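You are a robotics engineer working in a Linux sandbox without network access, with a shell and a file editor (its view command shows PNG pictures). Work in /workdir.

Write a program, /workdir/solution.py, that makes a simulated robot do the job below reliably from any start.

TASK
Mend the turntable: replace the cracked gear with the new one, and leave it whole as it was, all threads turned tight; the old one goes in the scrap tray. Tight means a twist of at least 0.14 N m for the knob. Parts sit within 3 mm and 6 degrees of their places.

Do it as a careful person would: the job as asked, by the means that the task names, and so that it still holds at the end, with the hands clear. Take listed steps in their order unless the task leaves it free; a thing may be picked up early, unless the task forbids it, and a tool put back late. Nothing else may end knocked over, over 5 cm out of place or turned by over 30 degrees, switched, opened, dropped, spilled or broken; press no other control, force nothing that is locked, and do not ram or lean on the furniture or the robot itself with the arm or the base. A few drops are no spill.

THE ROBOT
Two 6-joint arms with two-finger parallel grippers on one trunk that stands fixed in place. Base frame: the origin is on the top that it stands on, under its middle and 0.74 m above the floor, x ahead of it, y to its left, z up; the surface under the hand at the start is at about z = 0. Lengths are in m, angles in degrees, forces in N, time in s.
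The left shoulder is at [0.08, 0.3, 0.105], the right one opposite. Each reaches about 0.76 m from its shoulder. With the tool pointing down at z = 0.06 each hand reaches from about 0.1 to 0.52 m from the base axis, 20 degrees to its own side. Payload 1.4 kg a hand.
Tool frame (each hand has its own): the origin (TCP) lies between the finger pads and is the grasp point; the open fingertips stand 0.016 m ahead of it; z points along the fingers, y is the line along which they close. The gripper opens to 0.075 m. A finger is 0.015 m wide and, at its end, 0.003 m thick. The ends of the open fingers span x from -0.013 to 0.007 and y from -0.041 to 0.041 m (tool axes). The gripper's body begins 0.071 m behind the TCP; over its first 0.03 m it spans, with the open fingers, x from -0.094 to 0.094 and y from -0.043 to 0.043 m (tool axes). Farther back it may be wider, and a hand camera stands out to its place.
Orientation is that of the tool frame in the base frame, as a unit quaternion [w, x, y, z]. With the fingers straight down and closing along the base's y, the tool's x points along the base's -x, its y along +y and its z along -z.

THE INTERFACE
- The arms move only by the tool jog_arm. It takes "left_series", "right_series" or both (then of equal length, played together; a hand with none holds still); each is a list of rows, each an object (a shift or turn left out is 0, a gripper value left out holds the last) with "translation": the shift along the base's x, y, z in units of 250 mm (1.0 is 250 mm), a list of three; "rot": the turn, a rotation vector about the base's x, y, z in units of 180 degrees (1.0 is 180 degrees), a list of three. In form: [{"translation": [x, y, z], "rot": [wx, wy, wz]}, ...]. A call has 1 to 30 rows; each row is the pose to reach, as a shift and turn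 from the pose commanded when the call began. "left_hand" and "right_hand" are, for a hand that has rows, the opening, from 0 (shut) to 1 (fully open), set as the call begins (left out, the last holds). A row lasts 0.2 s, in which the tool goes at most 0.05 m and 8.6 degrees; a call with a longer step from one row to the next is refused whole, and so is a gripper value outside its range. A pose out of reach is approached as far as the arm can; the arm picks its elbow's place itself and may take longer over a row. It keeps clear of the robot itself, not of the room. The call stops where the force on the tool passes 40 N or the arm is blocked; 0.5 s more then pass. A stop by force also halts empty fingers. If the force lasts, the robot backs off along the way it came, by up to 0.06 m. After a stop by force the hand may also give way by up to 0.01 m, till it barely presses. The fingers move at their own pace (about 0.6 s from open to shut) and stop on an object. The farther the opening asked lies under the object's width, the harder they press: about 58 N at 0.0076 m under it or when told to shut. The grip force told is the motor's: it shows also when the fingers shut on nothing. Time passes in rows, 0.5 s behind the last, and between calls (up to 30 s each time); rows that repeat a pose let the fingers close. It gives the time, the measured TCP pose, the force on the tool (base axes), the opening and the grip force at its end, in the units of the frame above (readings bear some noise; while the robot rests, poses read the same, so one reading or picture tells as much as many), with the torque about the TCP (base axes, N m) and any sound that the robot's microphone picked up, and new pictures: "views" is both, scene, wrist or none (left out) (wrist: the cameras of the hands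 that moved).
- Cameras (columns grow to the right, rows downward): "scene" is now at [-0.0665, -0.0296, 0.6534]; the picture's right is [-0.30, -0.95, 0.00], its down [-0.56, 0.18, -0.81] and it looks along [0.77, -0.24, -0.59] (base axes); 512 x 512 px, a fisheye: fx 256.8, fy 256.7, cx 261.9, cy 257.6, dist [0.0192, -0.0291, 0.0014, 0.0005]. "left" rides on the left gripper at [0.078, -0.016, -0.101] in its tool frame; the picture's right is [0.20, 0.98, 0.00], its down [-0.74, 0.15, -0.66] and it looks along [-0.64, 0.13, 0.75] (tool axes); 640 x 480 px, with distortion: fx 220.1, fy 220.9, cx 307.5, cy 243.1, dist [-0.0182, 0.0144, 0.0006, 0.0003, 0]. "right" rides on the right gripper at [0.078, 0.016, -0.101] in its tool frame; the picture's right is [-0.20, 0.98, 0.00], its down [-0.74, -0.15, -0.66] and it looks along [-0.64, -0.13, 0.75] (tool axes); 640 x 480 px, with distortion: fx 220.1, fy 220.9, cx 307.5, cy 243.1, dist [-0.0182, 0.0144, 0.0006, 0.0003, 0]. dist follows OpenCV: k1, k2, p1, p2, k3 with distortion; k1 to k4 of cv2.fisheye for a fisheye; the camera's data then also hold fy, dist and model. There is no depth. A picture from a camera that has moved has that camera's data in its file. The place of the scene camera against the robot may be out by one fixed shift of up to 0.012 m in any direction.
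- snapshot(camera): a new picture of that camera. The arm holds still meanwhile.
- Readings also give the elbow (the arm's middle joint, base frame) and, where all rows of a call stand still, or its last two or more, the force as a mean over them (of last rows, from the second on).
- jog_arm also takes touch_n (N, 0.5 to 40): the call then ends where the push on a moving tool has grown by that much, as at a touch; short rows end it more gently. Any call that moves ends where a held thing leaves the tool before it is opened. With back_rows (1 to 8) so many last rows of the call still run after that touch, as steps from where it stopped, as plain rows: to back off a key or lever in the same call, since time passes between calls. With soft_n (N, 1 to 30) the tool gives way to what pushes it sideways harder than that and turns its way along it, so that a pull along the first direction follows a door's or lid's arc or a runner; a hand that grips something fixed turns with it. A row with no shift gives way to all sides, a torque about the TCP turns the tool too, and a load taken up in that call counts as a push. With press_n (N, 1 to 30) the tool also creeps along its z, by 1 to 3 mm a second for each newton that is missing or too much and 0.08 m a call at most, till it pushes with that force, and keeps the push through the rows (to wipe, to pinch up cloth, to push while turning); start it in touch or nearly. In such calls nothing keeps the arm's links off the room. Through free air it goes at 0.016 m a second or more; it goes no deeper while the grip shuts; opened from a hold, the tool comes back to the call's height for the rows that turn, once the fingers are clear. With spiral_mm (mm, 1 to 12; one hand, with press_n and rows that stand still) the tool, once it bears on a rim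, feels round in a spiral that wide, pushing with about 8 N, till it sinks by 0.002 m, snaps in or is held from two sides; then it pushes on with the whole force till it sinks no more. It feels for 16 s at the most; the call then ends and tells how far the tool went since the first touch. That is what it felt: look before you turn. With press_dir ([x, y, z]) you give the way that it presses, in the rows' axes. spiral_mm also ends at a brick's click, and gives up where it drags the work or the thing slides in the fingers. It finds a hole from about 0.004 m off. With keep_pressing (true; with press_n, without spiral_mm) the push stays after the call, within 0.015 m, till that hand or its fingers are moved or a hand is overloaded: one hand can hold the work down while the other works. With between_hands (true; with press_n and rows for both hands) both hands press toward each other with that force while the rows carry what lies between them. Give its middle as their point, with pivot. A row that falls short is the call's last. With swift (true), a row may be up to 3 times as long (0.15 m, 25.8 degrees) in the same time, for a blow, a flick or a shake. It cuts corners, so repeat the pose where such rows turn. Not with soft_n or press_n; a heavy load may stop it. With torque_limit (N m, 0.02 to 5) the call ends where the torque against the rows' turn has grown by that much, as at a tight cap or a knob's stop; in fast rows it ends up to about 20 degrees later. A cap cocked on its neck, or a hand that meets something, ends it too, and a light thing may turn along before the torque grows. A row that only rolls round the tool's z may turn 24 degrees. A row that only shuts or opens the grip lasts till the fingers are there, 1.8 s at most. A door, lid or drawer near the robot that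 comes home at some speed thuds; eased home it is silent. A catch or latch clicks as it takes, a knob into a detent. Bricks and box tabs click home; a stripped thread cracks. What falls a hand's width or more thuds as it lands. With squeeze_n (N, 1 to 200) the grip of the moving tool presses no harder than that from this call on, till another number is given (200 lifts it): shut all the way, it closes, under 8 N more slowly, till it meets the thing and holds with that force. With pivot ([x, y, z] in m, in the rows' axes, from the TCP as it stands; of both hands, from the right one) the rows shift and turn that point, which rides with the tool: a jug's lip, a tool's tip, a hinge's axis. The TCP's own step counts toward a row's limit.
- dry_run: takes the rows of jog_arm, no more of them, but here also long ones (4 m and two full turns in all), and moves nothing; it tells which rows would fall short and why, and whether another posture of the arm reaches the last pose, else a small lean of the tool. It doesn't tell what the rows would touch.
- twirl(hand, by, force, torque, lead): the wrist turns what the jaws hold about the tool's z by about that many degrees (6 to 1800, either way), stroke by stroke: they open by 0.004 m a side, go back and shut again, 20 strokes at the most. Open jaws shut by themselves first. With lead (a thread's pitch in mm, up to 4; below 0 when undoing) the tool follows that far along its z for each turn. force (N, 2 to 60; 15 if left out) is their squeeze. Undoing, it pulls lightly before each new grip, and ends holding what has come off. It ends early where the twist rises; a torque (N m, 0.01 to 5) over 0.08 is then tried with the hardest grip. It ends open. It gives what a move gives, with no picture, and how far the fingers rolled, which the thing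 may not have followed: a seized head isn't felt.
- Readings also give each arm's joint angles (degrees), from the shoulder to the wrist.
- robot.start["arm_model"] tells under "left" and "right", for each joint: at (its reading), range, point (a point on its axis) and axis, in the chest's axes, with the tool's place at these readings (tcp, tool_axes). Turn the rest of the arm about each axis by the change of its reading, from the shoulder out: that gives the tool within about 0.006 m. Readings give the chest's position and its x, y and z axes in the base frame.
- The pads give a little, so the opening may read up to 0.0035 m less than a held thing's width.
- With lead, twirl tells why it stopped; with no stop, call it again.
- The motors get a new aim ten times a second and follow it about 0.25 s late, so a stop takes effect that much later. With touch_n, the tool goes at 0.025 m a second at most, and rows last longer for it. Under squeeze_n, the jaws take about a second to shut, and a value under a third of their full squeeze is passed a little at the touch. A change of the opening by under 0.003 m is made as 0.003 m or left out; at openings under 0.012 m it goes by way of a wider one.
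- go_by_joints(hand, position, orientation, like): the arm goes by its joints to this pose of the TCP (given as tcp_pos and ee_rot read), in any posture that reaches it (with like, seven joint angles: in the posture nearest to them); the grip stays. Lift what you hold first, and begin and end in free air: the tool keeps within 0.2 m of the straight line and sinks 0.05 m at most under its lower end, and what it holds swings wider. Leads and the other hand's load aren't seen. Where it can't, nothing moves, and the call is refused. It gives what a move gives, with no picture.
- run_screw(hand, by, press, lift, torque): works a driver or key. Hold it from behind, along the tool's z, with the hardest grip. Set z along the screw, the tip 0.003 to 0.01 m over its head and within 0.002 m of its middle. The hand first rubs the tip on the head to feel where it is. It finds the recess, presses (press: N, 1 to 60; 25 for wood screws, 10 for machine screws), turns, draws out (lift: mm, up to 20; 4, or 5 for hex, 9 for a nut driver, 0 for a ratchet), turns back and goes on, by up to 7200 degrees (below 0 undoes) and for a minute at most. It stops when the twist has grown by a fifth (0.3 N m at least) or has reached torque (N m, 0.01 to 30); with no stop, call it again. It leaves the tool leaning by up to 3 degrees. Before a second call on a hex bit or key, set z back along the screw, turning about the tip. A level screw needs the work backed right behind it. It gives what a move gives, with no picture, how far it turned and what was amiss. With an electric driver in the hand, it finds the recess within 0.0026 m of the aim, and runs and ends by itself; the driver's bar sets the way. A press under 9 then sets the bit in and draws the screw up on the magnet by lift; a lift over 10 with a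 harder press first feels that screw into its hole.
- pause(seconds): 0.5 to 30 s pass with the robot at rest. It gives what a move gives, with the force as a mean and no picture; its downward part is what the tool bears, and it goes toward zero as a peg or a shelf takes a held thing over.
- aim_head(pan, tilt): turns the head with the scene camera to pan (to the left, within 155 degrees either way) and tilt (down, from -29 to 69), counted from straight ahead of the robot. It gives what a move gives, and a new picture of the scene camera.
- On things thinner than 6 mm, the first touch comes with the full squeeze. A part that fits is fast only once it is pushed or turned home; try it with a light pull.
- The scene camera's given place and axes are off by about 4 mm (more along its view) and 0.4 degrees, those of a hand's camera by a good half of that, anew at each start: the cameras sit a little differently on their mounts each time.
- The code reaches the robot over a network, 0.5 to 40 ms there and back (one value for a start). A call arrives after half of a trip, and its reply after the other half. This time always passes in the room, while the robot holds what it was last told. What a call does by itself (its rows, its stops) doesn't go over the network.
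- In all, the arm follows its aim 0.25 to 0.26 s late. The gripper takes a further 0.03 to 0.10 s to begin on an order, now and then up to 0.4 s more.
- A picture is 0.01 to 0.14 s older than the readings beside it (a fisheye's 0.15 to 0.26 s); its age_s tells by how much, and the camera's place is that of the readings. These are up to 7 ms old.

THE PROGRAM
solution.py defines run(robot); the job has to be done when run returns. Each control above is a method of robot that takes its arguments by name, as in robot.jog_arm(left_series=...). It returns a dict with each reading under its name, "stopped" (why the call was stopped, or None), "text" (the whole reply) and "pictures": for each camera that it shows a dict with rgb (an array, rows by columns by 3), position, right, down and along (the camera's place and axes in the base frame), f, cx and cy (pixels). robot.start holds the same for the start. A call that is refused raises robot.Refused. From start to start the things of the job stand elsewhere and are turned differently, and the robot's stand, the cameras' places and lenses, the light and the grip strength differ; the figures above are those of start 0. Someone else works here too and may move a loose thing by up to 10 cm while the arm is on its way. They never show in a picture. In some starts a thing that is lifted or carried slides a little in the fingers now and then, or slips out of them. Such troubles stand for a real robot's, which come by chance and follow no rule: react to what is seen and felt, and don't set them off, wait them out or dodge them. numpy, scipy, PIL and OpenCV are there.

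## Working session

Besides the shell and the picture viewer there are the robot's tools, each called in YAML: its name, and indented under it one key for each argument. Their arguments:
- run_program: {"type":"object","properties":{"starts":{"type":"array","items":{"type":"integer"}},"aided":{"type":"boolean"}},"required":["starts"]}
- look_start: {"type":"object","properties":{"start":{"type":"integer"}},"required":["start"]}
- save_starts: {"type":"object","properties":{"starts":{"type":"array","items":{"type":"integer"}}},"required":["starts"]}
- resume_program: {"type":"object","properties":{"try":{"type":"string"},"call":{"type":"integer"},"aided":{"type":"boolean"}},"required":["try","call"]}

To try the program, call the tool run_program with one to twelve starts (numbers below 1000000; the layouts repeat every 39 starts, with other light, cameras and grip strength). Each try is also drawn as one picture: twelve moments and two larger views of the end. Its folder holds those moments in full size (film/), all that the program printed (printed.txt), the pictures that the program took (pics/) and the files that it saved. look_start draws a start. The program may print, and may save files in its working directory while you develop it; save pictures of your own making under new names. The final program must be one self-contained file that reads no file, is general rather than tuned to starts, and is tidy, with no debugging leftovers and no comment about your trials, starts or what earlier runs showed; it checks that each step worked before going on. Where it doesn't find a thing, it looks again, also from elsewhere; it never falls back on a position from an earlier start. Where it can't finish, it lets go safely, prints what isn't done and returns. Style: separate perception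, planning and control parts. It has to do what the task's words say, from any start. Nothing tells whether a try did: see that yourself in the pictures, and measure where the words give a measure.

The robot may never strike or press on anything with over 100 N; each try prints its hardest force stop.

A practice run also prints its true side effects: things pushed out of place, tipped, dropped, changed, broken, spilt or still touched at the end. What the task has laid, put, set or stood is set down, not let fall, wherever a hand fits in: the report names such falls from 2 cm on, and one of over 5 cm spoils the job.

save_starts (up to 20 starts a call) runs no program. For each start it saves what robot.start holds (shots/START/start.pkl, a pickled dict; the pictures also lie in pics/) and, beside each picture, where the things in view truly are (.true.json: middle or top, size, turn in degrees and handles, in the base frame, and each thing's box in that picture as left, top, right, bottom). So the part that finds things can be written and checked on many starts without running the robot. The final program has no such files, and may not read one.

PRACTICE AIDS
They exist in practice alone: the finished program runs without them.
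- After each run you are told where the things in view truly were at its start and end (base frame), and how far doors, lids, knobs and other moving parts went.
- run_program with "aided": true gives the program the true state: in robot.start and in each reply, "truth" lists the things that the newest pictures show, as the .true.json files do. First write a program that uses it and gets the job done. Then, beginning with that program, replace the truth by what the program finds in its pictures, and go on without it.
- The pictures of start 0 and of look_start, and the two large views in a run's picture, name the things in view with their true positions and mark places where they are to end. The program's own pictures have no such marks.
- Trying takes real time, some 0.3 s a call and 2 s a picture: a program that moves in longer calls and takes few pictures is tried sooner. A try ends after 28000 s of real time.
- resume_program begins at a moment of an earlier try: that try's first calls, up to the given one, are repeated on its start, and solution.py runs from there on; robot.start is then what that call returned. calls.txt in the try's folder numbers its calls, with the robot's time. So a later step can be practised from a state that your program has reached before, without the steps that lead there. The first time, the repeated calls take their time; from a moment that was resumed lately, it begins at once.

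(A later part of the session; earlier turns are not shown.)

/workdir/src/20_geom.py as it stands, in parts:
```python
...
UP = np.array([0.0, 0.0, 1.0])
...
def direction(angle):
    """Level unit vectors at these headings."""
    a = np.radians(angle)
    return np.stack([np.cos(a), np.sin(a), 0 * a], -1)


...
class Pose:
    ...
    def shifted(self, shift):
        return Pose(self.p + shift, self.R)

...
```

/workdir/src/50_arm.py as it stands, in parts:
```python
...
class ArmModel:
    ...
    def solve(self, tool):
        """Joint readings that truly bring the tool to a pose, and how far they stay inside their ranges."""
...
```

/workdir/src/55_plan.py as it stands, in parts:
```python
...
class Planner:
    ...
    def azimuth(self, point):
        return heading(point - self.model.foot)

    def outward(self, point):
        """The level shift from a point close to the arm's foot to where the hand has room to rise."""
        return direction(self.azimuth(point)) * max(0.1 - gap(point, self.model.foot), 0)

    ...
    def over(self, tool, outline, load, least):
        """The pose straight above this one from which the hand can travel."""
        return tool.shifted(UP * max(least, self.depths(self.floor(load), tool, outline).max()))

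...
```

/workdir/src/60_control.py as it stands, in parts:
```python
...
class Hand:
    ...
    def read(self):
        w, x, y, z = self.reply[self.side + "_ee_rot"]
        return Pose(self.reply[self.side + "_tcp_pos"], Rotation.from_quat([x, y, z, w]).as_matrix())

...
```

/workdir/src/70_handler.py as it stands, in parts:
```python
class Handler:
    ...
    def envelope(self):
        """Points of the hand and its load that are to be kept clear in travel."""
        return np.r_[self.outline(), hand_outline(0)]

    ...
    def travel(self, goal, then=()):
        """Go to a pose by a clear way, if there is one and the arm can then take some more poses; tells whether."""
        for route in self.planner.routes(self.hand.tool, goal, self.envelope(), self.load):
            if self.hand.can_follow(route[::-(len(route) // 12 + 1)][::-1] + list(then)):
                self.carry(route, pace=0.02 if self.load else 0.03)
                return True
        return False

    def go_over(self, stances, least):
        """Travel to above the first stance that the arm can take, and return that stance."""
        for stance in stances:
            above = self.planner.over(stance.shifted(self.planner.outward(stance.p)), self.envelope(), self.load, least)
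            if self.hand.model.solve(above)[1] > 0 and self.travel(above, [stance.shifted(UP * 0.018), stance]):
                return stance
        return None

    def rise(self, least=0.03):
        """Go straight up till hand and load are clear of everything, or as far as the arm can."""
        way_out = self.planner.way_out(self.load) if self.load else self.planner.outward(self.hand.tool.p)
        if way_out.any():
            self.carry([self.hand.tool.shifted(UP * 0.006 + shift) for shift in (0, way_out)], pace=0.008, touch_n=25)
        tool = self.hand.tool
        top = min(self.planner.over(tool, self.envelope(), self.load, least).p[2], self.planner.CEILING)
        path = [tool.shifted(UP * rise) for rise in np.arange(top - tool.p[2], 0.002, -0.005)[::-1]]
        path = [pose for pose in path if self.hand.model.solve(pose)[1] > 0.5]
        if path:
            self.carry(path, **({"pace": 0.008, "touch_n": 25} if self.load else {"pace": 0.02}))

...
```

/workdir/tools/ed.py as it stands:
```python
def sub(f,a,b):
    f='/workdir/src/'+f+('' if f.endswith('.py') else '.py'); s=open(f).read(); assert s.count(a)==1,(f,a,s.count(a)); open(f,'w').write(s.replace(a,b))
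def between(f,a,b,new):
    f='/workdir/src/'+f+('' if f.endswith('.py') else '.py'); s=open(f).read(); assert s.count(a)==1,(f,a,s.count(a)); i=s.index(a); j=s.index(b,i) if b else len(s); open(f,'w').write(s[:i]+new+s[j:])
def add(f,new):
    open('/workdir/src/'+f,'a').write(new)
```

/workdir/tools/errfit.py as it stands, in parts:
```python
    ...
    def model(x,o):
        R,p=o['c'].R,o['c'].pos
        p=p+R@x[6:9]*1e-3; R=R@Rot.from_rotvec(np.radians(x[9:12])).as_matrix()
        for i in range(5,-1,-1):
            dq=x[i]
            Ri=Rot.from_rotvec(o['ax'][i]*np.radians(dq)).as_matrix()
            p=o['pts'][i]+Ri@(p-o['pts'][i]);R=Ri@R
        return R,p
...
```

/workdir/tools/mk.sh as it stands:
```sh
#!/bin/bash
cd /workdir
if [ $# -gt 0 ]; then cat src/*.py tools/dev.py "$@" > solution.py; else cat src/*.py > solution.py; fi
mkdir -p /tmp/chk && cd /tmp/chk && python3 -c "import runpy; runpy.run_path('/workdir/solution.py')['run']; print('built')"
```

```bash
cd /workdir; cat > /tmp/e.py <<'E'
exec(open('/workdir/tools/ed.py').read())
between('70_handler','    def go_over(self, stances, least):','    def rise(','''    def go_over(self, stances, least):
        """Travel to above the first stance that the arm can take, if possible with leeway toward its foot; return it."""
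        for leeway, stance in product((0.007, 0), stances):
            above = self.planner.over(stance.shifted(self.planner.outward(stance.p)), self.envelope(), self.load, least)
            descent = [stance.shifted(UP * 0.018), stance.shifted(-direction(self.planner.azimuth(stance.p)) * leeway)]
            if self.hand.model.solve(above)[1] > 0 and self.travel(above, descent + [stance]):
                return stance
        return None

''')
sub('70_handler','"""Travel to above the first stance that the arm can take, if possible with leeway toward its foot; return it."""','"""Travel to above a stance that the arm can take, if possible with leeway toward its foot, and return it."""')
E
python3 /tmp/e.py; python3 tools/lint.py; grep -n "def can_follow" -A4 src/60_control.py; tools/mk.sh tools/x6.py
```

```text
undefined set() set()
unused [] []
long [] lines 1648
72:    def can_follow(self, path):
73-        """Whether the arm can take these poses without meeting its limits or the robot itself."""
74-        poses = [self.model.as_read(pose) for pose in path]
75-        return not any("fall short" in key for key in self.robot.dry_run(**self.series(poses)))
76-
built
```

run_program:
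  starts: [222,183,149,188,111,226,198,223]
  aided: true

```text
start 222: the program ran to its end; ended at 712 s after 570 calls; force stops 0; side effects: none; picture: runs/060_start222/film.png
truly, at the start (base frame, m): new gear middle [0.149, -0.195, 0.01], turned -15.0 degrees; marker platter middle [0.277, -0.1, 0.077], turned -90.0 degrees; knob middle [0.277, -0.1, 0.098], turned -90.0 degrees; scrap tray top [0.299, -0.307, 0.004], turned 7.0 degrees; scrap tray middle [0.299, -0.307, 0.014], turned 7.0 degrees; leaflet middle [0.548, -0.216, 0.133], turned -107.0 degrees; rubber pad middle [0.367, -0.535, 0.012], turned -75.0 degrees; toothed rack middle [0.282, -0.576, 0.017], turned -85.0 degrees; pinion middle [0.217, -0.54, 0.009], turned 0.0 degrees; gripper finger middle [0.377, -0.615, 0.043], turned -100.0 degrees; servo middle [0.215, -0.62, 0.025], turned -78.0 degrees
truly, at the end (base frame, m): idler wheel middle [0.277, -0.136, 0.047], turned -90.0 degrees; marker platter middle [0.277, -0.1, 0.077], turned -90.0 degrees; knob middle [0.277, -0.1, 0.098], turned -126.0 degrees; cracked gear middle [0.298, -0.308, 0.014], turned -135.0 degrees; scrap tray top [0.299, -0.307, 0.004], turned 7.0 degrees; scrap tray middle [0.299, -0.307, 0.014], turned 7.0 degrees; leaflet middle [0.548, -0.216, 0.133], turned -107.0 degrees; rubber pad middle [0.367, -0.535, 0.012], turned -75.0 degrees; pinion middle [0.217, -0.54, 0.009], turned 0.0 degrees; toothed rack middle [0.282, -0.576, 0.017], turned -85.0 degrees; gripper finger middle [0.377, -0.615, 0.043], turned -100.0 degrees; servo middle [0.215, -0.62, 0.025], turned -78.0 degrees
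Trouble at 'screw the knob on tight': there is no way to bring the knob to the spindle.
The turntable is mended.

start 183: the program ran to its end; ended at 1407 s after 1255 calls; force stops 0; side effects: none; picture: runs/060_start183/film.png
truly, at the start (base frame, m): new gear middle [0.149, -0.195, 0.01], turned -15.0 degrees; marker platter middle [0.277, -0.1, 0.077], turned -90.0 degrees; knob middle [0.277, -0.1, 0.098], turned -90.0 degrees; scrap tray top [0.299, -0.307, 0.004], turned 7.0 degrees; scrap tray middle [0.299, -0.307, 0.014], turned 7.0 degrees; leaflet middle [0.548, -0.216, 0.133], turned -107.0 degrees; rubber pad middle [0.367, -0.535, 0.012], turned -75.0 degrees; toothed rack middle [0.282, -0.576, 0.017], turned -85.0 degrees; pinion middle [0.217, -0.54, 0.009], turned 0.0 degrees; gripper finger middle [0.377, -0.615, 0.043], turned -100.0 degrees; servo middle [0.215, -0.62, 0.025], turned -78.0 degrees
truly, at the end (base frame, m): idler wheel middle [0.277, -0.136, 0.047], turned -91.0 degrees; marker platter middle [0.277, -0.1, 0.077], turned -90.0 degrees; knob middle [0.17, -0.147, 0.011], turned 177.0 degrees; cracked gear middle [0.295, -0.307, 0.014], turned -118.0 degrees; scrap tray top [0.299, -0.307, 0.004], turned 7.0 degrees; scrap tray middle [0.299, -0.307, 0.014], turned 7.0 degrees; leaflet middle [0.548, -0.216, 0.133], turned -107.0 degrees; rubber pad middle [0.367, -0.535, 0.012], turned -75.0 degrees; pinion middle [0.217, -0.54, 0.009], turned 0.0 degrees; toothed rack middle [0.282, -0.576, 0.017], turned -85.0 degrees; gripper finger middle [0.377, -0.615, 0.043], turned -100.0 degrees; servo middle [0.215, -0.62, 0.025], turned -78.0 degrees
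Trouble at 'put the cracked gear in the scrap tray': the cracked gear slipped out of the fingers.
Trouble at 'screw the knob on tight': there is no way to bring the knob to the spindle.
Trouble at 'screw the knob on tight': there is no way to bring the knob to the spindle.
Trouble at 'screw the knob on tight': there is no way to bring the knob to the spindle.
Trouble at 'screw the knob on tight': the arm was stopped on its way.
Trouble at 'screw the knob on tight': there is no way to bring the knob to the spindle.
Trouble at 'screw the knob on tight': there is no way to bring the knob to the spindle.
Not done: screw the knob on tight, check the turntable.

start 149: the program ran to its end; ended at 406 s after 333 calls; force stops 0; side effects: none; picture: runs/060_start149/film.png
truly, at the start (base frame, m): new gear middle [0.141, 0.238, 0.01], turned 2.0 degrees; marker platter middle [0.277, 0.4, 0.077], turned -90.0 degrees; knob middle [0.277, 0.4, 0.098], turned -90.0 degrees; scrap tray top [0.329, 0.214, 0.004], turned -88.0 degrees; slotted cover middle [0.392, -0.28, 0.004], turned -88.0 degrees; scrap tray middle [0.329, 0.214, 0.014], turned -88.0 degrees; leaflet middle [0.596, -0.28, 0.133], turned -90.0 degrees; gripper finger middle [0.377, -0.115, 0.043], turned -100.0 degrees; toothed rack middle [0.302, -0.484, 0.017], turned 95.0 degrees; servo middle [0.215, -0.12, 0.025], turned -78.0 degrees; leaflet middle [0.484, 0.512, 0.133], turned -90.0 degrees; rubber pad middle [0.367, -0.035, 0.012], turned -75.0 degrees; toothed rack middle [0.282, -0.076, 0.017], turned -85.0 degrees; pinion middle [0.217, -0.04, 0.009], turned 0.0 degrees
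truly, at the end (base frame, m): marker platter middle [0.277, 0.4, 0.077], turned -90.0 degrees; knob middle [0.277, 0.4, 0.098], turned 62.0 degrees; cracked gear middle [0.33, 0.214, 0.014], turned 179.0 degrees; scrap tray top [0.329, 0.214, 0.004], turned -88.0 degrees; slotted cover middle [0.392, -0.28, 0.004], turned -88.0 degrees; scrap tray middle [0.329, 0.214, 0.014], turned -88.0 degrees; leaflet middle [0.596, -0.28, 0.133], turned -90.0 degrees; gripper finger middle [0.377, -0.115, 0.043], turned -100.0 degrees; toothed rack middle [0.302, -0.484, 0.017], turned 95.0 degrees; leaflet middle [0.484, 0.512, 0.133], turned -90.0 degrees; servo middle [0.215, -0.12, 0.025], turned -78.0 degrees; rubber pad middle [0.367, -0.035, 0.012], turned -75.0 degrees; toothed rack middle [0.282, -0.076, 0.017], turned -85.0 degrees; pinion middle [0.217, -0.04, 0.009], turned 0.0 degrees
Trouble at 'fit the platter': the platter slipped out of the fingers.
The turntable is mended.

start 188: the program ran to its end; ended at 390 s after 306 calls; force stops 0; side effects: none; picture: runs/060_start188/film.png
truly, at the start (base frame, m): new gear middle [0.141, 0.238, 0.01], turned 2.0 degrees; marker platter middle [0.277, 0.4, 0.077], turned -90.0 degrees; knob middle [0.277, 0.4, 0.098], turned -90.0 degrees; scrap tray top [0.329, 0.214, 0.004], turned -88.0 degrees; slotted cover middle [0.392, -0.28, 0.004], turned -88.0 degrees; leaflet middle [0.596, -0.28, 0.133], turned -90.0 degrees; gripper finger middle [0.377, -0.115, 0.043], turned -100.0 degrees; toothed rack middle [0.302, -0.484, 0.017], turned 95.0 degrees; servo middle [0.215, -0.12, 0.025], turned -78.0 degrees; rubber pad middle [0.367, -0.035, 0.012], turned -75.0 degrees; toothed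 rack middle [0.282, -0.076, 0.017], turned -85.0 degrees; leaflet middle [0.484, 0.512, 0.133], turned -90.0 degrees; pinion middle [0.217, -0.04, 0.009], turned 0.0 degrees; scrap tray middle [0.329, 0.214, 0.014], turned -88.0 degrees
truly, at the end (base frame, m): marker platter middle [0.277, 0.4, 0.077], turned -90.0 degrees; knob middle [0.277, 0.4, 0.098], turned 58.0 degrees; cracked gear middle [0.327, 0.213, 0.014], turned -148.0 degrees; scrap tray top [0.329, 0.214, 0.004], turned -88.0 degrees; slotted cover middle [0.392, -0.28, 0.004], turned -88.0 degrees; scrap tray middle [0.329, 0.214, 0.014], turned -88.0 degrees; leaflet middle [0.596, -0.28, 0.133], turned -90.0 degrees; gripper finger middle [0.377, -0.115, 0.043], turned -100.0 degrees; toothed rack middle [0.302, -0.484, 0.017], turned 95.0 degrees; leaflet middle [0.484, 0.512, 0.133], turned -90.0 degrees; servo middle [0.215, -0.12, 0.025], turned -78.0 degrees; rubber pad middle [0.367, -0.035, 0.012], turned -75.0 degrees; toothed rack middle [0.282, -0.076, 0.017], turned -85.0 degrees; pinion middle [0.217, -0.04, 0.009], turned 0.0 degrees
The turntable is mended.

start 111: the program ran to its end; ended at 390 s after 286 calls; force stops 0; side effects: none; picture: runs/060_start111/film.png
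truly, at the start (base frame, m): new gear middle [0.144, -0.157, 0.01], turned -138.0 degrees; marker platter middle [0.277, -0.1, 0.077], turned -90.0 degrees; knob middle [0.277, -0.1, 0.098], turned -90.0 degrees; scrap tray top [0.333, -0.268, 0.004], turned -68.0 degrees; scrap tray middle [0.333, -0.268, 0.014], turned -68.0 degrees; leaflet middle [0.56, -0.195, 0.133], turned -86.0 degrees; rubber pad middle [0.367, -0.535, 0.012], turned -75.0 degrees; toothed rack middle [0.282, -0.576, 0.017], turned -85.0 degrees; pinion middle [0.217, -0.54, 0.009], turned 0.0 degrees; gripper finger middle [0.377, -0.615, 0.043], turned -100.0 degrees; servo middle [0.215, -0.62, 0.025], turned -78.0 degrees
truly, at the end (base frame, m): idler wheel middle [0.277, -0.136, 0.047], turned -90.0 degrees; marker platter middle [0.277, -0.1, 0.077], turned -90.0 degrees; knob middle [0.277, -0.1, 0.098], turned 51.0 degrees; cracked gear middle [0.336, -0.27, 0.014], turned -127.0 degrees; scrap tray top [0.333, -0.268, 0.004], turned -68.0 degrees; scrap tray middle [0.333, -0.268, 0.014], turned -68.0 degrees; leaflet middle [0.56, -0.195, 0.133], turned -86.0 degrees; rubber pad middle [0.367, -0.535, 0.012], turned -75.0 degrees; pinion middle [0.217, -0.54, 0.009], turned 0.0 degrees; toothed rack middle [0.282, -0.576, 0.017], turned -85.0 degrees; gripper finger middle [0.377, -0.615, 0.043], turned -100.0 degrees; servo middle [0.215, -0.62, 0.025], turned -78.0 degrees
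The turntable is mended.

start 226: the program ran to its end; ended at 411 s after 311 calls; force stops 0; side effects: none; picture: runs/060_start226/film.png
truly, at the start (base frame, m): new gear middle [0.149, -0.197, 0.01], turned -117.0 degrees; marker platter middle [0.196, -0.087, 0.077], turned -45.0 degrees; knob middle [0.196, -0.087, 0.098], turned -45.0 degrees; scrap tray top [0.264, -0.304, 0.004], turned 88.0 degrees; scrap tray middle [0.264, -0.304, 0.014], turned 88.0 degrees; leaflet middle [0.357, 0.035, 0.133], turned -44.0 degrees; pinion middle [0.465, -0.441, 0.009], turned 45.0 degrees; rubber pad middle [0.567, -0.331, 0.012], turned -30.0 degrees; toothed rack middle [0.536, -0.42, 0.017], turned -40.0 degrees; servo middle [0.52, -0.499, 0.025], turned -33.0 degrees; gripper finger middle [0.631, -0.38, 0.043], turned -55.0 degrees; slotted cover middle [0.758, -0.486, 0.004], turned -43.0 degrees
truly, at the end (base frame, m): idler wheel middle [0.221, -0.112, 0.047], turned -45.0 degrees; marker platter middle [0.196, -0.087, 0.077], turned -45.0 degrees; knob middle [0.196, -0.087, 0.098], turned 99.0 degrees; cracked gear middle [0.263, -0.303, 0.014], turned -87.0 degrees; scrap tray top [0.264, -0.304, 0.004], turned 88.0 degrees; scrap tray middle [0.264, -0.304, 0.014], turned 88.0 degrees; leaflet middle [0.357, 0.035, 0.133], turned -44.0 degrees; toothed rack middle [0.536, -0.42, 0.017], turned -40.0 degrees; rubber pad middle [0.567, -0.331, 0.012], turned -30.0 degrees; gripper finger middle [0.631, -0.38, 0.043], turned -55.0 degrees
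Trouble at 'put the platter aside': the platter slipped out of the fingers.
The turntable is mended.

start 198: the program ran to its end; ended at 421 s after 302 calls; force stops 0; side effects: none; picture: runs/060_start198/film.png
truly, at the start (base frame, m): new gear middle [0.258, -0.307, 0.01], turned -74.0 degrees; marker platter middle [0.277, -0.1, 0.077], turned -90.0 degrees; knob middle [0.277, -0.1, 0.098], turned -90.0 degrees; scrap tray top [0.371, -0.312, 0.004], turned -87.0 degrees; scrap tray middle [0.371, -0.312, 0.014], turned -87.0 degrees; leaflet middle [0.567, -0.188, 0.133], turned -83.0 degrees; rubber pad middle [0.367, -0.535, 0.012], turned -75.0 degrees; toothed rack middle [0.282, -0.576, 0.017], turned -85.0 degrees; pinion middle [0.217, -0.54, 0.009], turned 0.0 degrees; gripper finger middle [0.377, -0.615, 0.043], turned -100.0 degrees; servo middle [0.215, -0.62, 0.025], turned -78.0 degrees
truly, at the end (base frame, m): idler wheel middle [0.277, -0.136, 0.047], turned -90.0 degrees; marker platter middle [0.277, -0.1, 0.077], turned -90.0 degrees; knob middle [0.277, -0.1, 0.098], turned 68.0 degrees; cracked gear middle [0.372, -0.314, 0.014], turned -121.0 degrees; scrap tray top [0.371, -0.312, 0.004], turned -87.0 degrees; scrap tray middle [0.371, -0.312, 0.014], turned -87.0 degrees; rubber pad middle [0.367, -0.535, 0.012], turned -75.0 degrees; leaflet middle [0.567, -0.188, 0.133], turned -83.0 degrees; pinion middle [0.217, -0.54, 0.009], turned 0.0 degrees; toothed rack middle [0.282, -0.576, 0.017], turned -85.0 degrees; gripper finger middle [0.377, -0.615, 0.043], turned -100.0 degrees; servo middle [0.215, -0.62, 0.025], turned -78.0 degrees
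The turntable is mended.

start 223: the program ran to its end; ended at 407 s after 294 calls; force stops 0; side effects: none; picture: runs/060_start223/film.png
truly, at the start (base frame, m): new gear middle [0.166, -0.176, 0.01], turned 152.0 degrees; marker platter middle [0.277, -0.1, 0.077], turned -90.0 degrees; knob middle [0.277, -0.1, 0.098], turned -90.0 degrees; scrap tray top [0.255, -0.298, 0.004], turned -90.0 degrees; scrap tray middle [0.255, -0.298, 0.014], turned -90.0 degrees; leaflet middle [0.597, -0.198, 0.133], turned -83.0 degrees; rubber pad middle [0.367, -0.535, 0.012], turned -75.0 degrees; toothed rack middle [0.282, -0.576, 0.017], turned -85.0 degrees; pinion middle [0.217, -0.54, 0.009], turned 0.0 degrees; gripper finger middle [0.377, -0.615, 0.043], turned -100.0 degrees; servo middle [0.215, -0.62, 0.025], turned -78.0 degrees
truly, at the end (base frame, m): idler wheel middle [0.277, -0.136, 0.047], turned -91.0 degrees; marker platter middle [0.277, -0.1, 0.077], turned -90.0 degrees; knob middle [0.277, -0.1, 0.098], turned 55.0 degrees; cracked gear middle [0.256, -0.3, 0.014], turned -132.0 degrees; scrap tray top [0.255, -0.298, 0.004], turned -90.0 degrees; scrap tray middle [0.255, -0.298, 0.014], turned -90.0 degrees; rubber pad middle [0.367, -0.535, 0.012], turned -75.0 degrees; pinion middle [0.217, -0.54, 0.009], turned 0.0 degrees; toothed rack middle [0.282, -0.576, 0.017], turned -85.0 degrees; leaflet middle [0.597, -0.198, 0.133], turned -83.0 degrees; gripper finger middle [0.377, -0.615, 0.043], turned -100.0 degrees; servo middle [0.215, -0.62, 0.025], turned -78.0 degrees
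The turntable is mended.
```

```bash
cd /workdir; sed -n '/STEP screw the knob/,/SETBACK/p' runs/060_start183/dev.txt | cut -c1-250 | head -75
```

```text
>> STEP screw the knob on tight 243 290s
>> CHECKPOINT 243 8
  #244 291.6s series=1 hand=0.6 [276.4 -97.7 127.6 | 48.0 -1.4 3.4] F [0.3, 0.1, -2.8] Mz -0.05 w 45.1 0.1
  #245 dry_run every row is in reach
  #246 293.8s series=7 [162.3 -147.2 69.4 | 28.8 -29.1 -0.7] F [2.5, 0.7, 2.8] Mz 0.06 w 45.1 0.0
> measure knob True [174.1 -143.1 2.3 | 112.9 0.4 0.4] ([0.177, -0.147, 0.011], 38.0, 0)
  #248 295.0s series=3 [164.9 -144.6 45.7 | 27.9 -29.5 -0.5] F [-0.4, 0.3, 2.5] Mz 0.01 w 45.1 0.1
> measure knob True [174.2 -143.7 2.3 | 112.9 0.4 0.4] ([0.177, -0.147, 0.011], 38.0, 0)
  #250 296.7s series=6 [166.7 -141.4 31.0 | 27.6 -30.1 -0.1] F [0.5, 1.6, 2.0] Mz 0.07 w 45.1 0.1
  #251 298.5s series=6 [169.0 -143.1 30.3 | 26.8 -29.9 -0.1] F [-1.0, 0.0, 2.5] Mz -0.02 w 45.1 0.0
  #252 300.2s series=6 [166.4 -144.1 29.7 | 27.4 -29.6 -0.3] F [-0.4, -0.8, 2.1] Mz 0.01 w 45.1 0.1
  #253 301.9s series=6 [166.0 -142.6 30.7 | 27.6 -29.9 -0.1] F [0.8, -1.1, 2.7] Mz -0.04 w 45.1 0.0
  #254 302.8s series=1 hand=0.0 [166.1 -143.0 30.4 | 27.5 -30.1 -0.1] F [-0.2, -0.2, 3.1] Mz 0.01 w 27.8 56.1
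  #255 305.3s series=7 touch_n=25 [167.9 -139.9 71.9 | 27.5 -30.5 0.3] F [1.5, -0.3, -3.8] Mz 0.03 w 27.8 56.3
> grip knob True [9.0 -0.0 26.2 | -89.7 0.7 -30.7] at [173.9 -141.4 42.7 | 113.1 0.1 -0.0] ([0.177, -0.142, 0.052], 39.0, 1)
> grip knob True [9.2 -0.2 26.2 | -89.7 0.7 -30.7] at [173.8 -141.6 42.7 | 113.1 0.1 -0.0] ([0.177, -0.142, 0.052], 39.0, 1)
  #259 dry_run right hand would fall short: row 3, 4, 5, 6, 7, 8, 9, 10, 11 (row 3: the arm would meet the robot's body; short by 0.001 m and 8.0 degrees; another posture of the arm reaches the last pose)
  #260 dry_run every row is in reach
  #261 310.6s series=20 [168.9 -146.4 73.3 | 104.5 -31.7 -1.7] F [1.8, 2.6, 1.9] Mz -0.06 w 27.8 55.7
> grip knob True [7.6 0.4 26.5 | -89.7 0.7 -30.7] at [164.2 -147.1 43.0 | -170.7 -0.0 0.8] ([0.166, -0.147, 0.053], 115.0, 1)
  #263 311.7s series=3 [170.8 -143.7 53.8 | 104.8 -32.1 -2.0] F [-0.5, -0.3, 2.6] Mz -0.04 w 27.8 56.0
  #264 312.9s series=3 [172.1 -142.1 49.5 | 105.3 -32.4 -2.5] F [0.5, 0.0, 2.1] Mz -0.04 w 27.8 55.7
  #265 314.8s series=10 touch_n=9 [171.0 -142.1 30.3 | 105.3 -32.3 -2.1] F [-3.4, -1.5, 1.4] Mz -0.02 w 27.8 55.5 stopped in row 7: TOUCH; aim on line
  #266 315.8s series=1 hand=0.6 [171.1 -142.1 30.4 | 105.3 -32.4 -2.2] F [1.1, -0.1, -0.5] Mz 0.02 w 44.8 0.1
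  #267 317.1s series=4 [171.6 -139.8 69.8 | 105.9 -32.7 -2.7] F [-0.6, -0.1, -2.7] Mz 0.03 w 44.8 0.0
> measure knob True [165.3 -141.1 0.2 | 0.0 0.0 0.0] ([0.169, -0.143, 0.011], 115.0, 0)
  #269 318.0s series=1 hand=0.6 [171.3 -140.1 69.7 | 105.9 -32.6 -2.5] F [0.5, -0.3, -3.0] Mz 0.02 w 44.8 0.1
  #270 dry_run every row is in reach
  #271 320.5s series=9 [166.5 -133.8 87.4 | 60.8 -1.4 2.4] F [-3.8, -2.6, -2.1] Mz 0.04 w 44.8 0.0
  #273 dry_run every row is in reach
  #274 323.9s series=12 [165.6 -139.5 95.4 | -14.8 1.5 1.8] F [0.7, 1.8, -1.1] Mz 0.04 w 44.8 0.0
  #276 dry_run every row is in reach
  #277 329.3s series=22 [165.1 -133.4 77.3 | 133.4 -2.1 -0.2] F [2.5, 3.1, 0.6] Mz -0.03 w 44.8 0.0
  #279 dry_run every row is in reach
  #280 333.9s series=16 [155.7 -142.3 68.4 | 30.9 -29.3 -0.1] F [1.5, -1.2, 0.0] Mz 0.02 w 44.8 0.1
> measure knob True [168.7 -138.9 0.5 | 0.0 0.0 0.0] ([0.169, -0.143, 0.011], 115.0, 0)
  #282 335.0s series=3 [160.2 -141.1 44.1 | 29.6 -29.3 -0.2] F [-0.3, 0.4, 2.0] Mz -0.05 w 44.8 0.0
> measure knob True [169.1 -139.2 0.6 | 0.0 0.0 0.0] ([0.169, -0.143, 0.011], 115.0, 0)
  #284 336.8s series=6 [160.4 -138.3 28.3 | 30.1 -29.8 0.0] F [0.4, -0.2, 3.2] Mz -0.03 w 44.8 0.0
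  #285 337.7s series=1 hand=0.0 [160.2 -137.7 27.7 | 30.2 -29.9 -0.0] F [1.0, -1.4, 1.9] Mz 0.04 w 28.1 55.8
  #286 340.3s series=7 touch_n=25 [160.0 -135.9 72.8 | 30.7 -30.3 0.1] F [1.2, -0.8, -3.4] Mz 0.1 w 28.1 56.0
> grip knob True [8.0 -0.0 25.6 | 29.7 26.7 14.5] at [166.4 -137.0 44.6 | 0.5 -0.3 0.3] ([0.168, -0.14, 0.055], 116.0, 1)
> grip knob True [8.1 -0.2 25.5 | 29.7 26.7 14.5] at [166.4 -137.2 44.6 | 0.5 -0.3 0.3] ([0.168, -0.14, 0.055], 116.0, 1)
  #290 dry_run right hand would fall short: row 3, 4, 5, 6, 7, 8, 9, 10, 11 (row 3: the arm would meet the robot's body; short by 0.001 m and 9.0 degrees; another posture of the arm reaches the last pose)
  #291 dry_run every row is in reach
  #292 345.3s series=19 [173.8 -144.7 73.7 | 104.4 -31.6 -2.0] F [0.8, 2.4, 1.9] Mz -0.08 w 28.1 55.9
> grip knob True [7.2 0.2 25.7 | 29.7 26.7 14.5] at [169.4 -145.3 44.3 | 73.4 0.3 0.0] ([0.172, -0.147, 0.056], -171.0, 2)
  #294 346.4s series=3 [172.5 -142.2 52.6 | 105.5 -31.7 -2.5] F [2.0, 0.6, 1.6] Mz 0.03 w 28.1 55.6
  #295 347.5s series=3 [172.0 -142.3 47.3 | 105.4 -32.0 -2.6] F [0.3, -0.9, 2.5] Mz -0.01 w 28.1 56.4
  #296 349.5s series=10 touch_n=9 [170.6 -144.7 28.0 | 104.9 -31.9 -2.1] F [-2.5, -2.0, 0.0] Mz -0.01 w 28.1 55.8 stopped in row 7: TOUCH; aim on line
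  #297 350.4s series=1 hand=0.6 [171.3 -145.1 27.8 | 104.5 -31.9 -2.1] F [-3.3, -0.8, -0.5] Mz -0.04 w 45.1 0.0
  #298 351.6s series=3 [174.0 -145.8 66.6 | 104.2 -32.1 -2.3] F [-3.2, 0.4, -2.8] Mz -0.02 w 45.1 0.0
> measure knob True [165.9 -146.5 -0.2 | 0.0 0.0 0.0] ([0.169, -0.149, 0.011], -171.0, 0)
  #300 352.5s series=1 hand=0.6 [173.3 -146.2 66.7 | 104.1 -31.9 -2.1] F [0.6, 2.4, -1.8] Mz -0.04 w 45.1 0.1
  #301 dry_run every row is in reach
  #302 355.0s series=9 [167.2 -140.1 89.7 | 59.9 -1.4 2.1] F [-2.8, -2.5, -2.8] Mz 0.04 w 45.1 0.2
  #304 dry_run every row is in reach
  #305 358.4s series=12 [166.4 -143.4 90.8 | -15.8 1.3 1.9] F [2.6, 3.6, 1.9] Mz 0.07 w 45.1 0.0
  #307 dry_run every row is in reach
  #308 363.9s series=22 [163.8 -138.8 64.3 | 132.5 -1.9 -0.0] F [2.0, 1.6, 1.4] Mz -0.03 w 45.1 0.0
  #310 dry_run right hand would fall short: row 8, 9, 10, 11, 12, 13, 14 (row 8: the arm would meet the robot's body; short by 0.002 m and 14.0 degrees; another posture of the arm reaches the last pose)
  #311 dry_run every row is in reach
  #312 369.0s series=18 [154.6 -147.2 69.8 | 30.1 -28.9 -0.4] F [2.1, 1.3, 1.9] Mz 0.1 w 45.1 0.1
> measure knob True [168.8 -144.2 0.5 | 0.0 0.0 0.0] ([0.169, -0.149, 0.011], -171.0, 0)
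  #314 370.1s series=3 [159.1 -145.0 43.7 | 29.0 -29.2 -0.3] F [-1.0, 1.4, 2.6] Mz 0.0 w 45.1 0.0
> measure knob True [169.6 -144.5 0.7 | 0.0 0.0 0.0] ([0.169, -0.149, 0.011], -171.0, 0)
  #316 371.9s series=6 [163.9 -144.7 27.5 | 28.6 -30.0 -0.1] F [-1.1, 2.2, 2.5] Mz -0.04 w 45.1 0.1
  #317 373.6s series=6 [161.7 -144.5 28.1 | 29.3 -29.7 -0.4] F [-1.5, 0.3, 2.6] Mz -0.04 w 45.1 0.0
  #318 374.5s series=1 hand=0.0 [161.8 -144.1 27.9 | 29.6 -29.9 -0.4] F [0.3, 1.1, 2.3] Mz -0.02 w 28.1 56.4
  #319 377.1s series=7 touch_n=25 [161.1 -141.4 71.8 | 30.1 -30.3 0.0] F [0.3, -0.4, -3.3] Mz 0.05 w 28.1 55.5
> grip knob True [7.9 -0.2 25.5 | 28.9 27.0 13.8] at [167.6 -142.7 43.7 | 0.7 -0.2 0.5] ([0.169, -0.145, 0.054], -171.0, 1)
> grip knob True [8.1 -0.4 25.4 | 28.9 27.0 13.8] at [167.5 -142.9 43.7 | 0.7 -0.2 0.5] ([0.169, -0.145, 0.054], -171.0, 1)
  #323 dry_run right hand would fall short: row 3, 4, 5, 6, 7, 8, 9, 10, 11 (row 3: the arm would meet the robot's body; short by 0.001 m and 10.0 degrees; another posture of the arm reaches the last pose)
  #324 dry_run every row is in reach
  #325 382.3s series=20 [171.6 -143.7 75.3 | 104.3 -31.2 -1.6] F [0.7, 3.1, 2.1] Mz -0.1 w 28.1 56.2
```

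```bash
cd /workdir; cat src/50_arm.py; grep -l "no way to bring" runs/0[3-5]*/printed.txt
```

```text
# ---------------------------------------------------------------- planning

JOINTS = [0, 1, 3, 4, 5, 6]


class ArmModel:
    """Kinematics of one arm, with the errors of its joint readings and of its camera mount."""

    def __init__(self, start, side):
        model = start["arm_model"][side]
        chest = Pose(start["chest position"], np.array(start["chest axes"]).T)
        self.home = np.array(model["at"])[JOINTS]
        self.limits = np.array(model["range"])[JOINTS]
        self.points = chest.apply(np.array(model["point"])[JOINTS])
        axes = np.array(model["axis"])[JOINTS] @ chest.R.T
        self.axes = axes / np.linalg.norm(axes, axis=1, keepdims=True)
        self.home_tool = chest @ Pose(model["tcp"], Rotation.from_matrix(np.array(model["tool_axes"]).T).as_matrix())
        self.foot = at_height(self.points[0], 0)
        self.offsets = np.zeros(6)
        self.mount_error = Pose()

    def links(self, joints):
        frames = [Pose()]
        for point, axis, angle in zip(self.points, self.axes, joints - self.home):
            R = turn(axis * angle)
            frames.append(frames[-1] @ Pose(point - R @ point, R))
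        return frames

    def limbs(self, joints):
        """Points round each of the arm's straight parts."""
        spine = [self.foot] + [frame.apply(point) for frame, point in zip(self.links(joints), self.points)]
        box = 0.03 * np.mgrid[-1:2:2, -1:2:2, -1:2:2].reshape(3, -1).T
        return [np.r_[a + box, b + box] for a, b in zip(spine, spine[1:])]

    def forward(self, joints):
        return self.links(joints)[-1] @ self.home_tool

    def error(self, joints):
        """The motion that takes a pose of the hand as it is read to where it truly is."""
        return self.links(joints + self.offsets)[-1] @ self.links(joints)[-1].inverse()

    def camera(self, joints, told):
        """Where the hand's camera truly is."""
        return self.error(joints) @ told @ self.mount_error

    def solve(self, tool):
        """Joint readings that truly bring the tool to a pose, and how far they stay inside their ranges."""
        azimuth = heading(tool.p - self.foot)
        joints = self.home.copy()
        joints[0] += (azimuth - heading(self.home_tool.p - self.foot)) * self.axes[0, 2]
        joints[1:4] = 10, 105, 65
        joints[5] += wrap(tool_yaw(tool) - azimuth) * self.axes[5, 2]
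        for _ in range(25):
            frames = self.links(joints + self.offsets)
            now = frames[-1] @ self.home_tool
            miss = np.r_[tool.p - now.p, np.radians(turn_vector(tool.R @ now.R.T))]
            if np.abs(miss).max() < 1e-5:
                return joints, np.minimum(joints - self.limits[:, 0], self.limits[:, 1] - joints).min()
            axes = np.array([frame.R @ axis for frame, axis in zip(frames, self.axes)])
            arms = now.p - np.array([frame.apply(point) for frame, point in zip(frames, self.points)])
            step = np.degrees(np.linalg.lstsq(np.c_[np.cross(axes, arms), axes].T, miss, rcond=1e-4)[0])
            joints += step * min(1.0, 25 / np.abs(step).max())
        return joints, -90.0

    def as_read(self, tool):
        """The pose that is read when the tool truly stands at this one."""
        joints, slack = self.solve(tool)
        return self.forward(joints) if slack > -90 else tool

    def calibrate(self, sightings, platter):
        """Fit the errors, and the place of the level platter, to its poses as the camera saw them."""
        def apply(x):
            self.offsets = x[:6]
            self.mount_error = Pose(x[6:9] * 1e-3, turn(x[9:12]))
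            return level(platter.p + np.r_[x[12:14], 0] * 1e-3, platter.yaw + x[14])

        def misfit(x):
            frame = apply(x)
            rows = [x[:12] / [0.7, 1, 1, 1.5, 3, 3, 3, 3, 3, 0.25, 0.25, 0.25]]
            for joints, told, seen in sightings:
                modelled, measured = self.camera(joints, told), frame @ seen.inverse()
                rows += [(modelled.p - measured.p) / 0.0004, turn_vector(modelled.R @ measured.R.T) / 0.12]
            return np.concatenate(rows)

        return apply(least_squares(misfit, np.zeros(15), loss="soft_l1", f_scale=2.5).x)
runs/033_start129/printed.txt
```

```bash
cd /workdir && ls && wc -l src/*.py && cat src/55_plan.py
```

```text
__pycache__
bak
pics
resume.txt
runs
shots
solution.py
src
start0
tools
view
   47 src/10_head.py
  122 src/20_geom.py
   78 src/30_camera.py
   72 src/32_pattern.py
  231 src/34_find.py
   80 src/40_work.py
   87 src/50_arm.py
  185 src/55_plan.py
  135 src/60_control.py
  238 src/70_handler.py
  373 src/80_task.py
 1648 total


def finger_outline(opening):
    """Points on the edges of the fingers, in the tool's frame."""
    rise = np.arange(0, 0.085, 0.006)
    return np.concatenate([np.c_[x, side * (opening / 2 + outer * (0.003 + 0.2 * rise)), FINGERTIP - rise]
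                           for x in (np.maximum(-0.013 - 1.2 * rise, -0.094), 0.007 + 0.28 * rise)
                           for side in (-1, 1) for outer in (0, 1)])


def hand_outline(opening):
    """Points on the underside of the fingers, the gripper's body and its camera, and round the wrist."""
    body = np.mgrid[-0.094:0.03:7j, -0.06:0.06:7j, -0.065:-0.065:1j].reshape(3, -1).T
    camera = np.mgrid[0.03:0.11:5j, -0.05:0.05:5j, -0.08:-0.08:1j].reshape(3, -1).T
    return np.r_[finger_outline(opening), body, camera, cylinder(0.06, -0.17, -0.27)[::3]]


def part_outline(kind):
    return np.concatenate([cylinder(radius, 0) for radius in np.arange(kind.radius, 0, -0.012)])


def grip_pose(kind, lean=0.0):
    """The tool's pose in the frame of a part that it grips, leaning about the fingertips."""
    tips = kind.held - FINGERTIP + 0.01 * abs(np.sin(np.radians(lean)))
    return fingers_down(UP * tips, 0, lean) @ Pose(-UP * FINGERTIP)


def least_roll(yaw, roll):
    """The usual cost of a grasp with this heading, which rolls the hand so far from its middle."""
    return abs(roll) / 45


class Planner:
    """Chooses postures, routes and parking places that keep the hand and its load clear."""
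    CRUISE, CEILING, MARGIN = 0.045, 0.16, 0.012
    STEEPEST = 36    # the lean at which the hand still clears the bench
    POSTURES = [(roll, 0) for roll in range(-105, 106, 15)] + [(0, -15)]    # the hand's roll and lean
    POSTURES += product(range(-90, 91, 30), (15, 30))      # these reach far out, or close up to something tall
    POSTURES += product((-60, -45, 45, 60), (-15, -25))    # these reach in close to the arm's own foot
    BANDS = [(0.2, 0.3), (0.25, 0.25), (0.2, 0.2), (0.15, 0.15)]

    def __init__(self, model, work):
        self.model, self.work = model, work

    def azimuth(self, point):
        return heading(point - self.model.foot)

    def outward(self, point):
        """The level shift from a point close to the arm's foot to where the hand has room to rise."""
        return direction(self.azimuth(point)) * max(0.1 - gap(point, self.model.foot), 0)

    def chart(self, without, spread):
        return ndimage.maximum_filter(self.work.heights(without), 2 * int(round(spread / self.work.STEP)) + 1)

    def depths(self, chart, tool, outline):
        """How deep each point of an outline lies in what the chart shows."""
        points = tool.apply(outline)
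        return self.work.lookup(chart, points) - points[:, 2]

    def floor(self, load):
        """The chart for travel: everything with a margin, and over any loose thing that may have been moved."""
        return np.maximum(self.chart(load, 0.008) + self.MARGIN, self.CRUISE)

    def rank(self, stances, outline, part):
        """The stances (cost, tool pose) that the arm can reach from above, the one with most room first."""
        near, wide = self.chart(part, 0.004), self.chart(part, 0.02)
        ranked = []
        for cost, tool in stances:
            if min(self.model.solve(tool.shifted(UP * rise))[1] for rise in (0, self.CRUISE)) > 2:
                cost += np.clip(self.depths(near, tool, outline), 0, None).sum() / 0.003
                cost += np.clip(self.depths(wide, tool, outline), 0, None).sum() / 0.1
                ranked.append((cost, tool))
        return [tool for _, tool in sorted(ranked, key=lambda entry: entry[0])]

    def grasps(self, part, outline, roll_cost, aside):
        """Stances round a part, set aside from it away from the arm's foot; the closing fingers draw it after them."""
        if part.toppled:
            return self.rank(self.righting_grasps(part.pose), outline, part)
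        stances = []
        for roll, lean in self.POSTURES:
            yaw = self.azimuth(part.pose.p) + roll
            frame = part.pose @ level((0, 0, 0), yaw - part.pose.yaw)
            if part.pose.tilt < 3:
                frame = level(part.pose.p, yaw)
            tool = frame @ Pose([0, -aside * np.sign(roll), 0]) @ grip_pose(part.kind, lean)
            stances.append((roll_cost(yaw, roll) + abs(lean) / 5, tool))
        return self.rank(stances, outline, part)

    def righting_grasps(self, knob):
        """Stances across the head of a toppled knob, the hand leaning over as far as it can the way the knob has."""
        head, floor = knob.apply(UP * KNOB.face), knob_footing(knob)[2] + 0.004
        for way in [heading(knob.R[:, 2])] if knob.tilt < 150 else self.azimuth(head) + np.arange(0, 360, 30):
            for lean in self.STEEPEST * np.linspace(-1, 1, 8):
                tool = fingers_down(head, way + 180 * (lean > 0), lean) @ Pose(UP * (0.008 - FINGERTIP))
                yield -abs(lean) / 5, tool.shifted(UP * max(0, floor - tool.apply(UP * FINGERTIP)[2]))

    def righting_stances(self, grip, point):
        """Stances that set a toppled knob down as near upright as the hand can lean, lying across the arm's reach."""
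        needed = heading([-grip.R[2, 2], -grip.R[0, 2]])
        for roll in range(-105, 106, 15):
            for lean in np.clip(needed, -self.STEEPEST, self.STEEPEST) * np.linspace(0, 1, 4):
                tool = fingers_down(point, self.azimuth(point) + roll, lean)
                cost = abs(needed - lean) / 5 + abs(abs(roll) - 90) / 45
                yield cost, tool.shifted(point - knob_footing(tool @ grip))

    def set_downs(self, part, grip, outline, point, may_lean):
        """Tool poses that stand a held part on a point; where it may lean, on the edge of its underside."""
        if part.kind is KNOB and grip.tilt < SQUARE_GRIP:
            return self.rank(self.righting_stances(grip, point), hand_outline(KNOB.width), part)
        rest = grip.inverse()
        rest = level((0, 0, 0), -tool_yaw(rest)) @ rest
        stances = []
        for roll, lean in self.POSTURES:
            if may_lean or not lean:
                edge = part.kind.radius * abs(np.sin(np.radians(lean)))
                frame = level(point + UP * edge, self.azimuth(point) + roll) @ Pose(R=turn([0, -lean, 0]))
                stances.append((abs(roll) / 45 + abs(lean) / 5, frame @ rest))
        return self.rank(stances, outline, part)

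    def room(self, heights, top=0.0):
        """The distance of each cell from the nearest thing that is higher than top."""
        return ndimage.distance_transform_edt(heights <= top) * self.work.STEP

    def way_out(self, part):
        """The level shift that draws a part out from under the arm's shoulder or the foot of the mast."""
        point, overhangs = part.pose.p, self.work.overhangs
        if all(solid.outside(point) > part.kind.radius or point[2] > solid.top for solid in overhangs):
            return np.zeros(3)
        clear = self.work.cells[self.room(self.work.heights(part, overhangs)) > part.kind.radius]
        return min(clear - at_height(point, 0), key=np.linalg.norm, default=np.zeros(3))

    def parking(self, part, reserved=()):
        """Bare places for a part at an easy reach, the roomiest and nearest to the turntable first."""
        cells, heights = self.work.cells, self.work.heights(part, [*reserved, *self.work.overhangs])
        room, headroom = self.room(heights) - part.kind.radius, self.room(heights, SPINDLE_TOP)
        reach, way, mast = (np.linalg.norm(cells - point, axis=2)
                            for point in (self.model.foot, self.work.housing.p, np.zeros(3)))
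        merit = 4 * np.minimum(room, 0.025) + np.minimum(room, 0.05) + 2 * np.minimum(headroom, 0.14) - 0.6 * way
        merit -= 3 * np.maximum(np.abs(reach - 0.28) - 0.09, 0) + 3 * np.maximum(0.23 - mast, 0)
        usable = (room > 0.008) & (reach > 0.13) & (reach < 0.45) & (cells[..., 0] > self.model.foot[0])
        places = []
        for point in cells[usable][np.argsort(-merit[usable])]:
            if all(gap(point, other) > 0.06 for other in places):
                places.append(point)
            if len(places) == 8:
                break
        return places

    def over(self, tool, outline, load, least):
        """The pose straight above this one from which the hand can travel."""
        return tool.shifted(UP * max(least, self.depths(self.floor(load), tool, outline).max()))

    def sweep(self, start, goal, band):
        """Poses at height zero that swing round the arm's foot, keeping within a band of reaches on the way."""
        ends, leans = [], []
        for pose in (start, goal):
            azimuth, yaw = self.azimuth(pose.p), tool_yaw(pose)
            ends.append(np.array([gap(pose.p, self.model.foot), azimuth, wrap(yaw - azimuth)]))
            leans.append(Pose(R=turn(-UP * yaw) @ pose.R))
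        corners = [ends[0]] + [np.r_[np.clip(end[0], *band), end[1:]] for end in ends] + [ends[1]]
        steps = []
        for a, b in zip(corners, corners[1:]):
            steps += list(np.linspace(a, b, int(np.abs((b - a) / [0.006, 1.2, 3]).max()) + 1, endpoint=False))
        steps.append(ends[1])
        return [level(self.model.foot + direction(azimuth) * reach, azimuth + roll) @ leans[0].towards(leans[1], share)
                for (reach, azimuth, roll), share in zip(steps, np.linspace(0, 1, len(steps)))]

    def routes(self, start, goal, outline, load):
        """Ways to the goal within the arm's range, as low as the things on them allow; the most direct first."""
        floor, reaches = self.floor(load), np.array([gap(pose.p, self.model.foot) for pose in (start, goal)])
        detours = [band for band in self.BANDS if np.abs(np.clip(reaches, *band) - reaches).max() > 0.02]
        for band in [(0, np.inf)] + detours:
            poses = self.sweep(start, goal, band)
            heights = np.array([self.depths(floor, pose, outline).max() for pose in poses])
            leaving = np.array([gap(pose.p, start.p) < 0.015 and pose.angle(start) < 7 for pose in poses])
            if heights[0] > start.p[2]:
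                heights[leaving] = start.p[2]
            heights = np.maximum(heights, min(start.p[2], goal.p[2]))
            heights[0], heights[-1] = start.p[2], max(heights[-1], goal.p[2])
            index = np.arange(len(poses))
            heights = (heights - 0.008 * np.abs(index - index[:, None])).max(1)
            poses = [pose.shifted(UP * z) for pose, z in zip(poses, heights)]
            poses = poses[:-1:2] + [poses[-1], goal]
            if heights.max() < 0.25 and all(self.model.solve(pose)[1] > 0 for pose in poses[:0:-1]):
                yield poses
```

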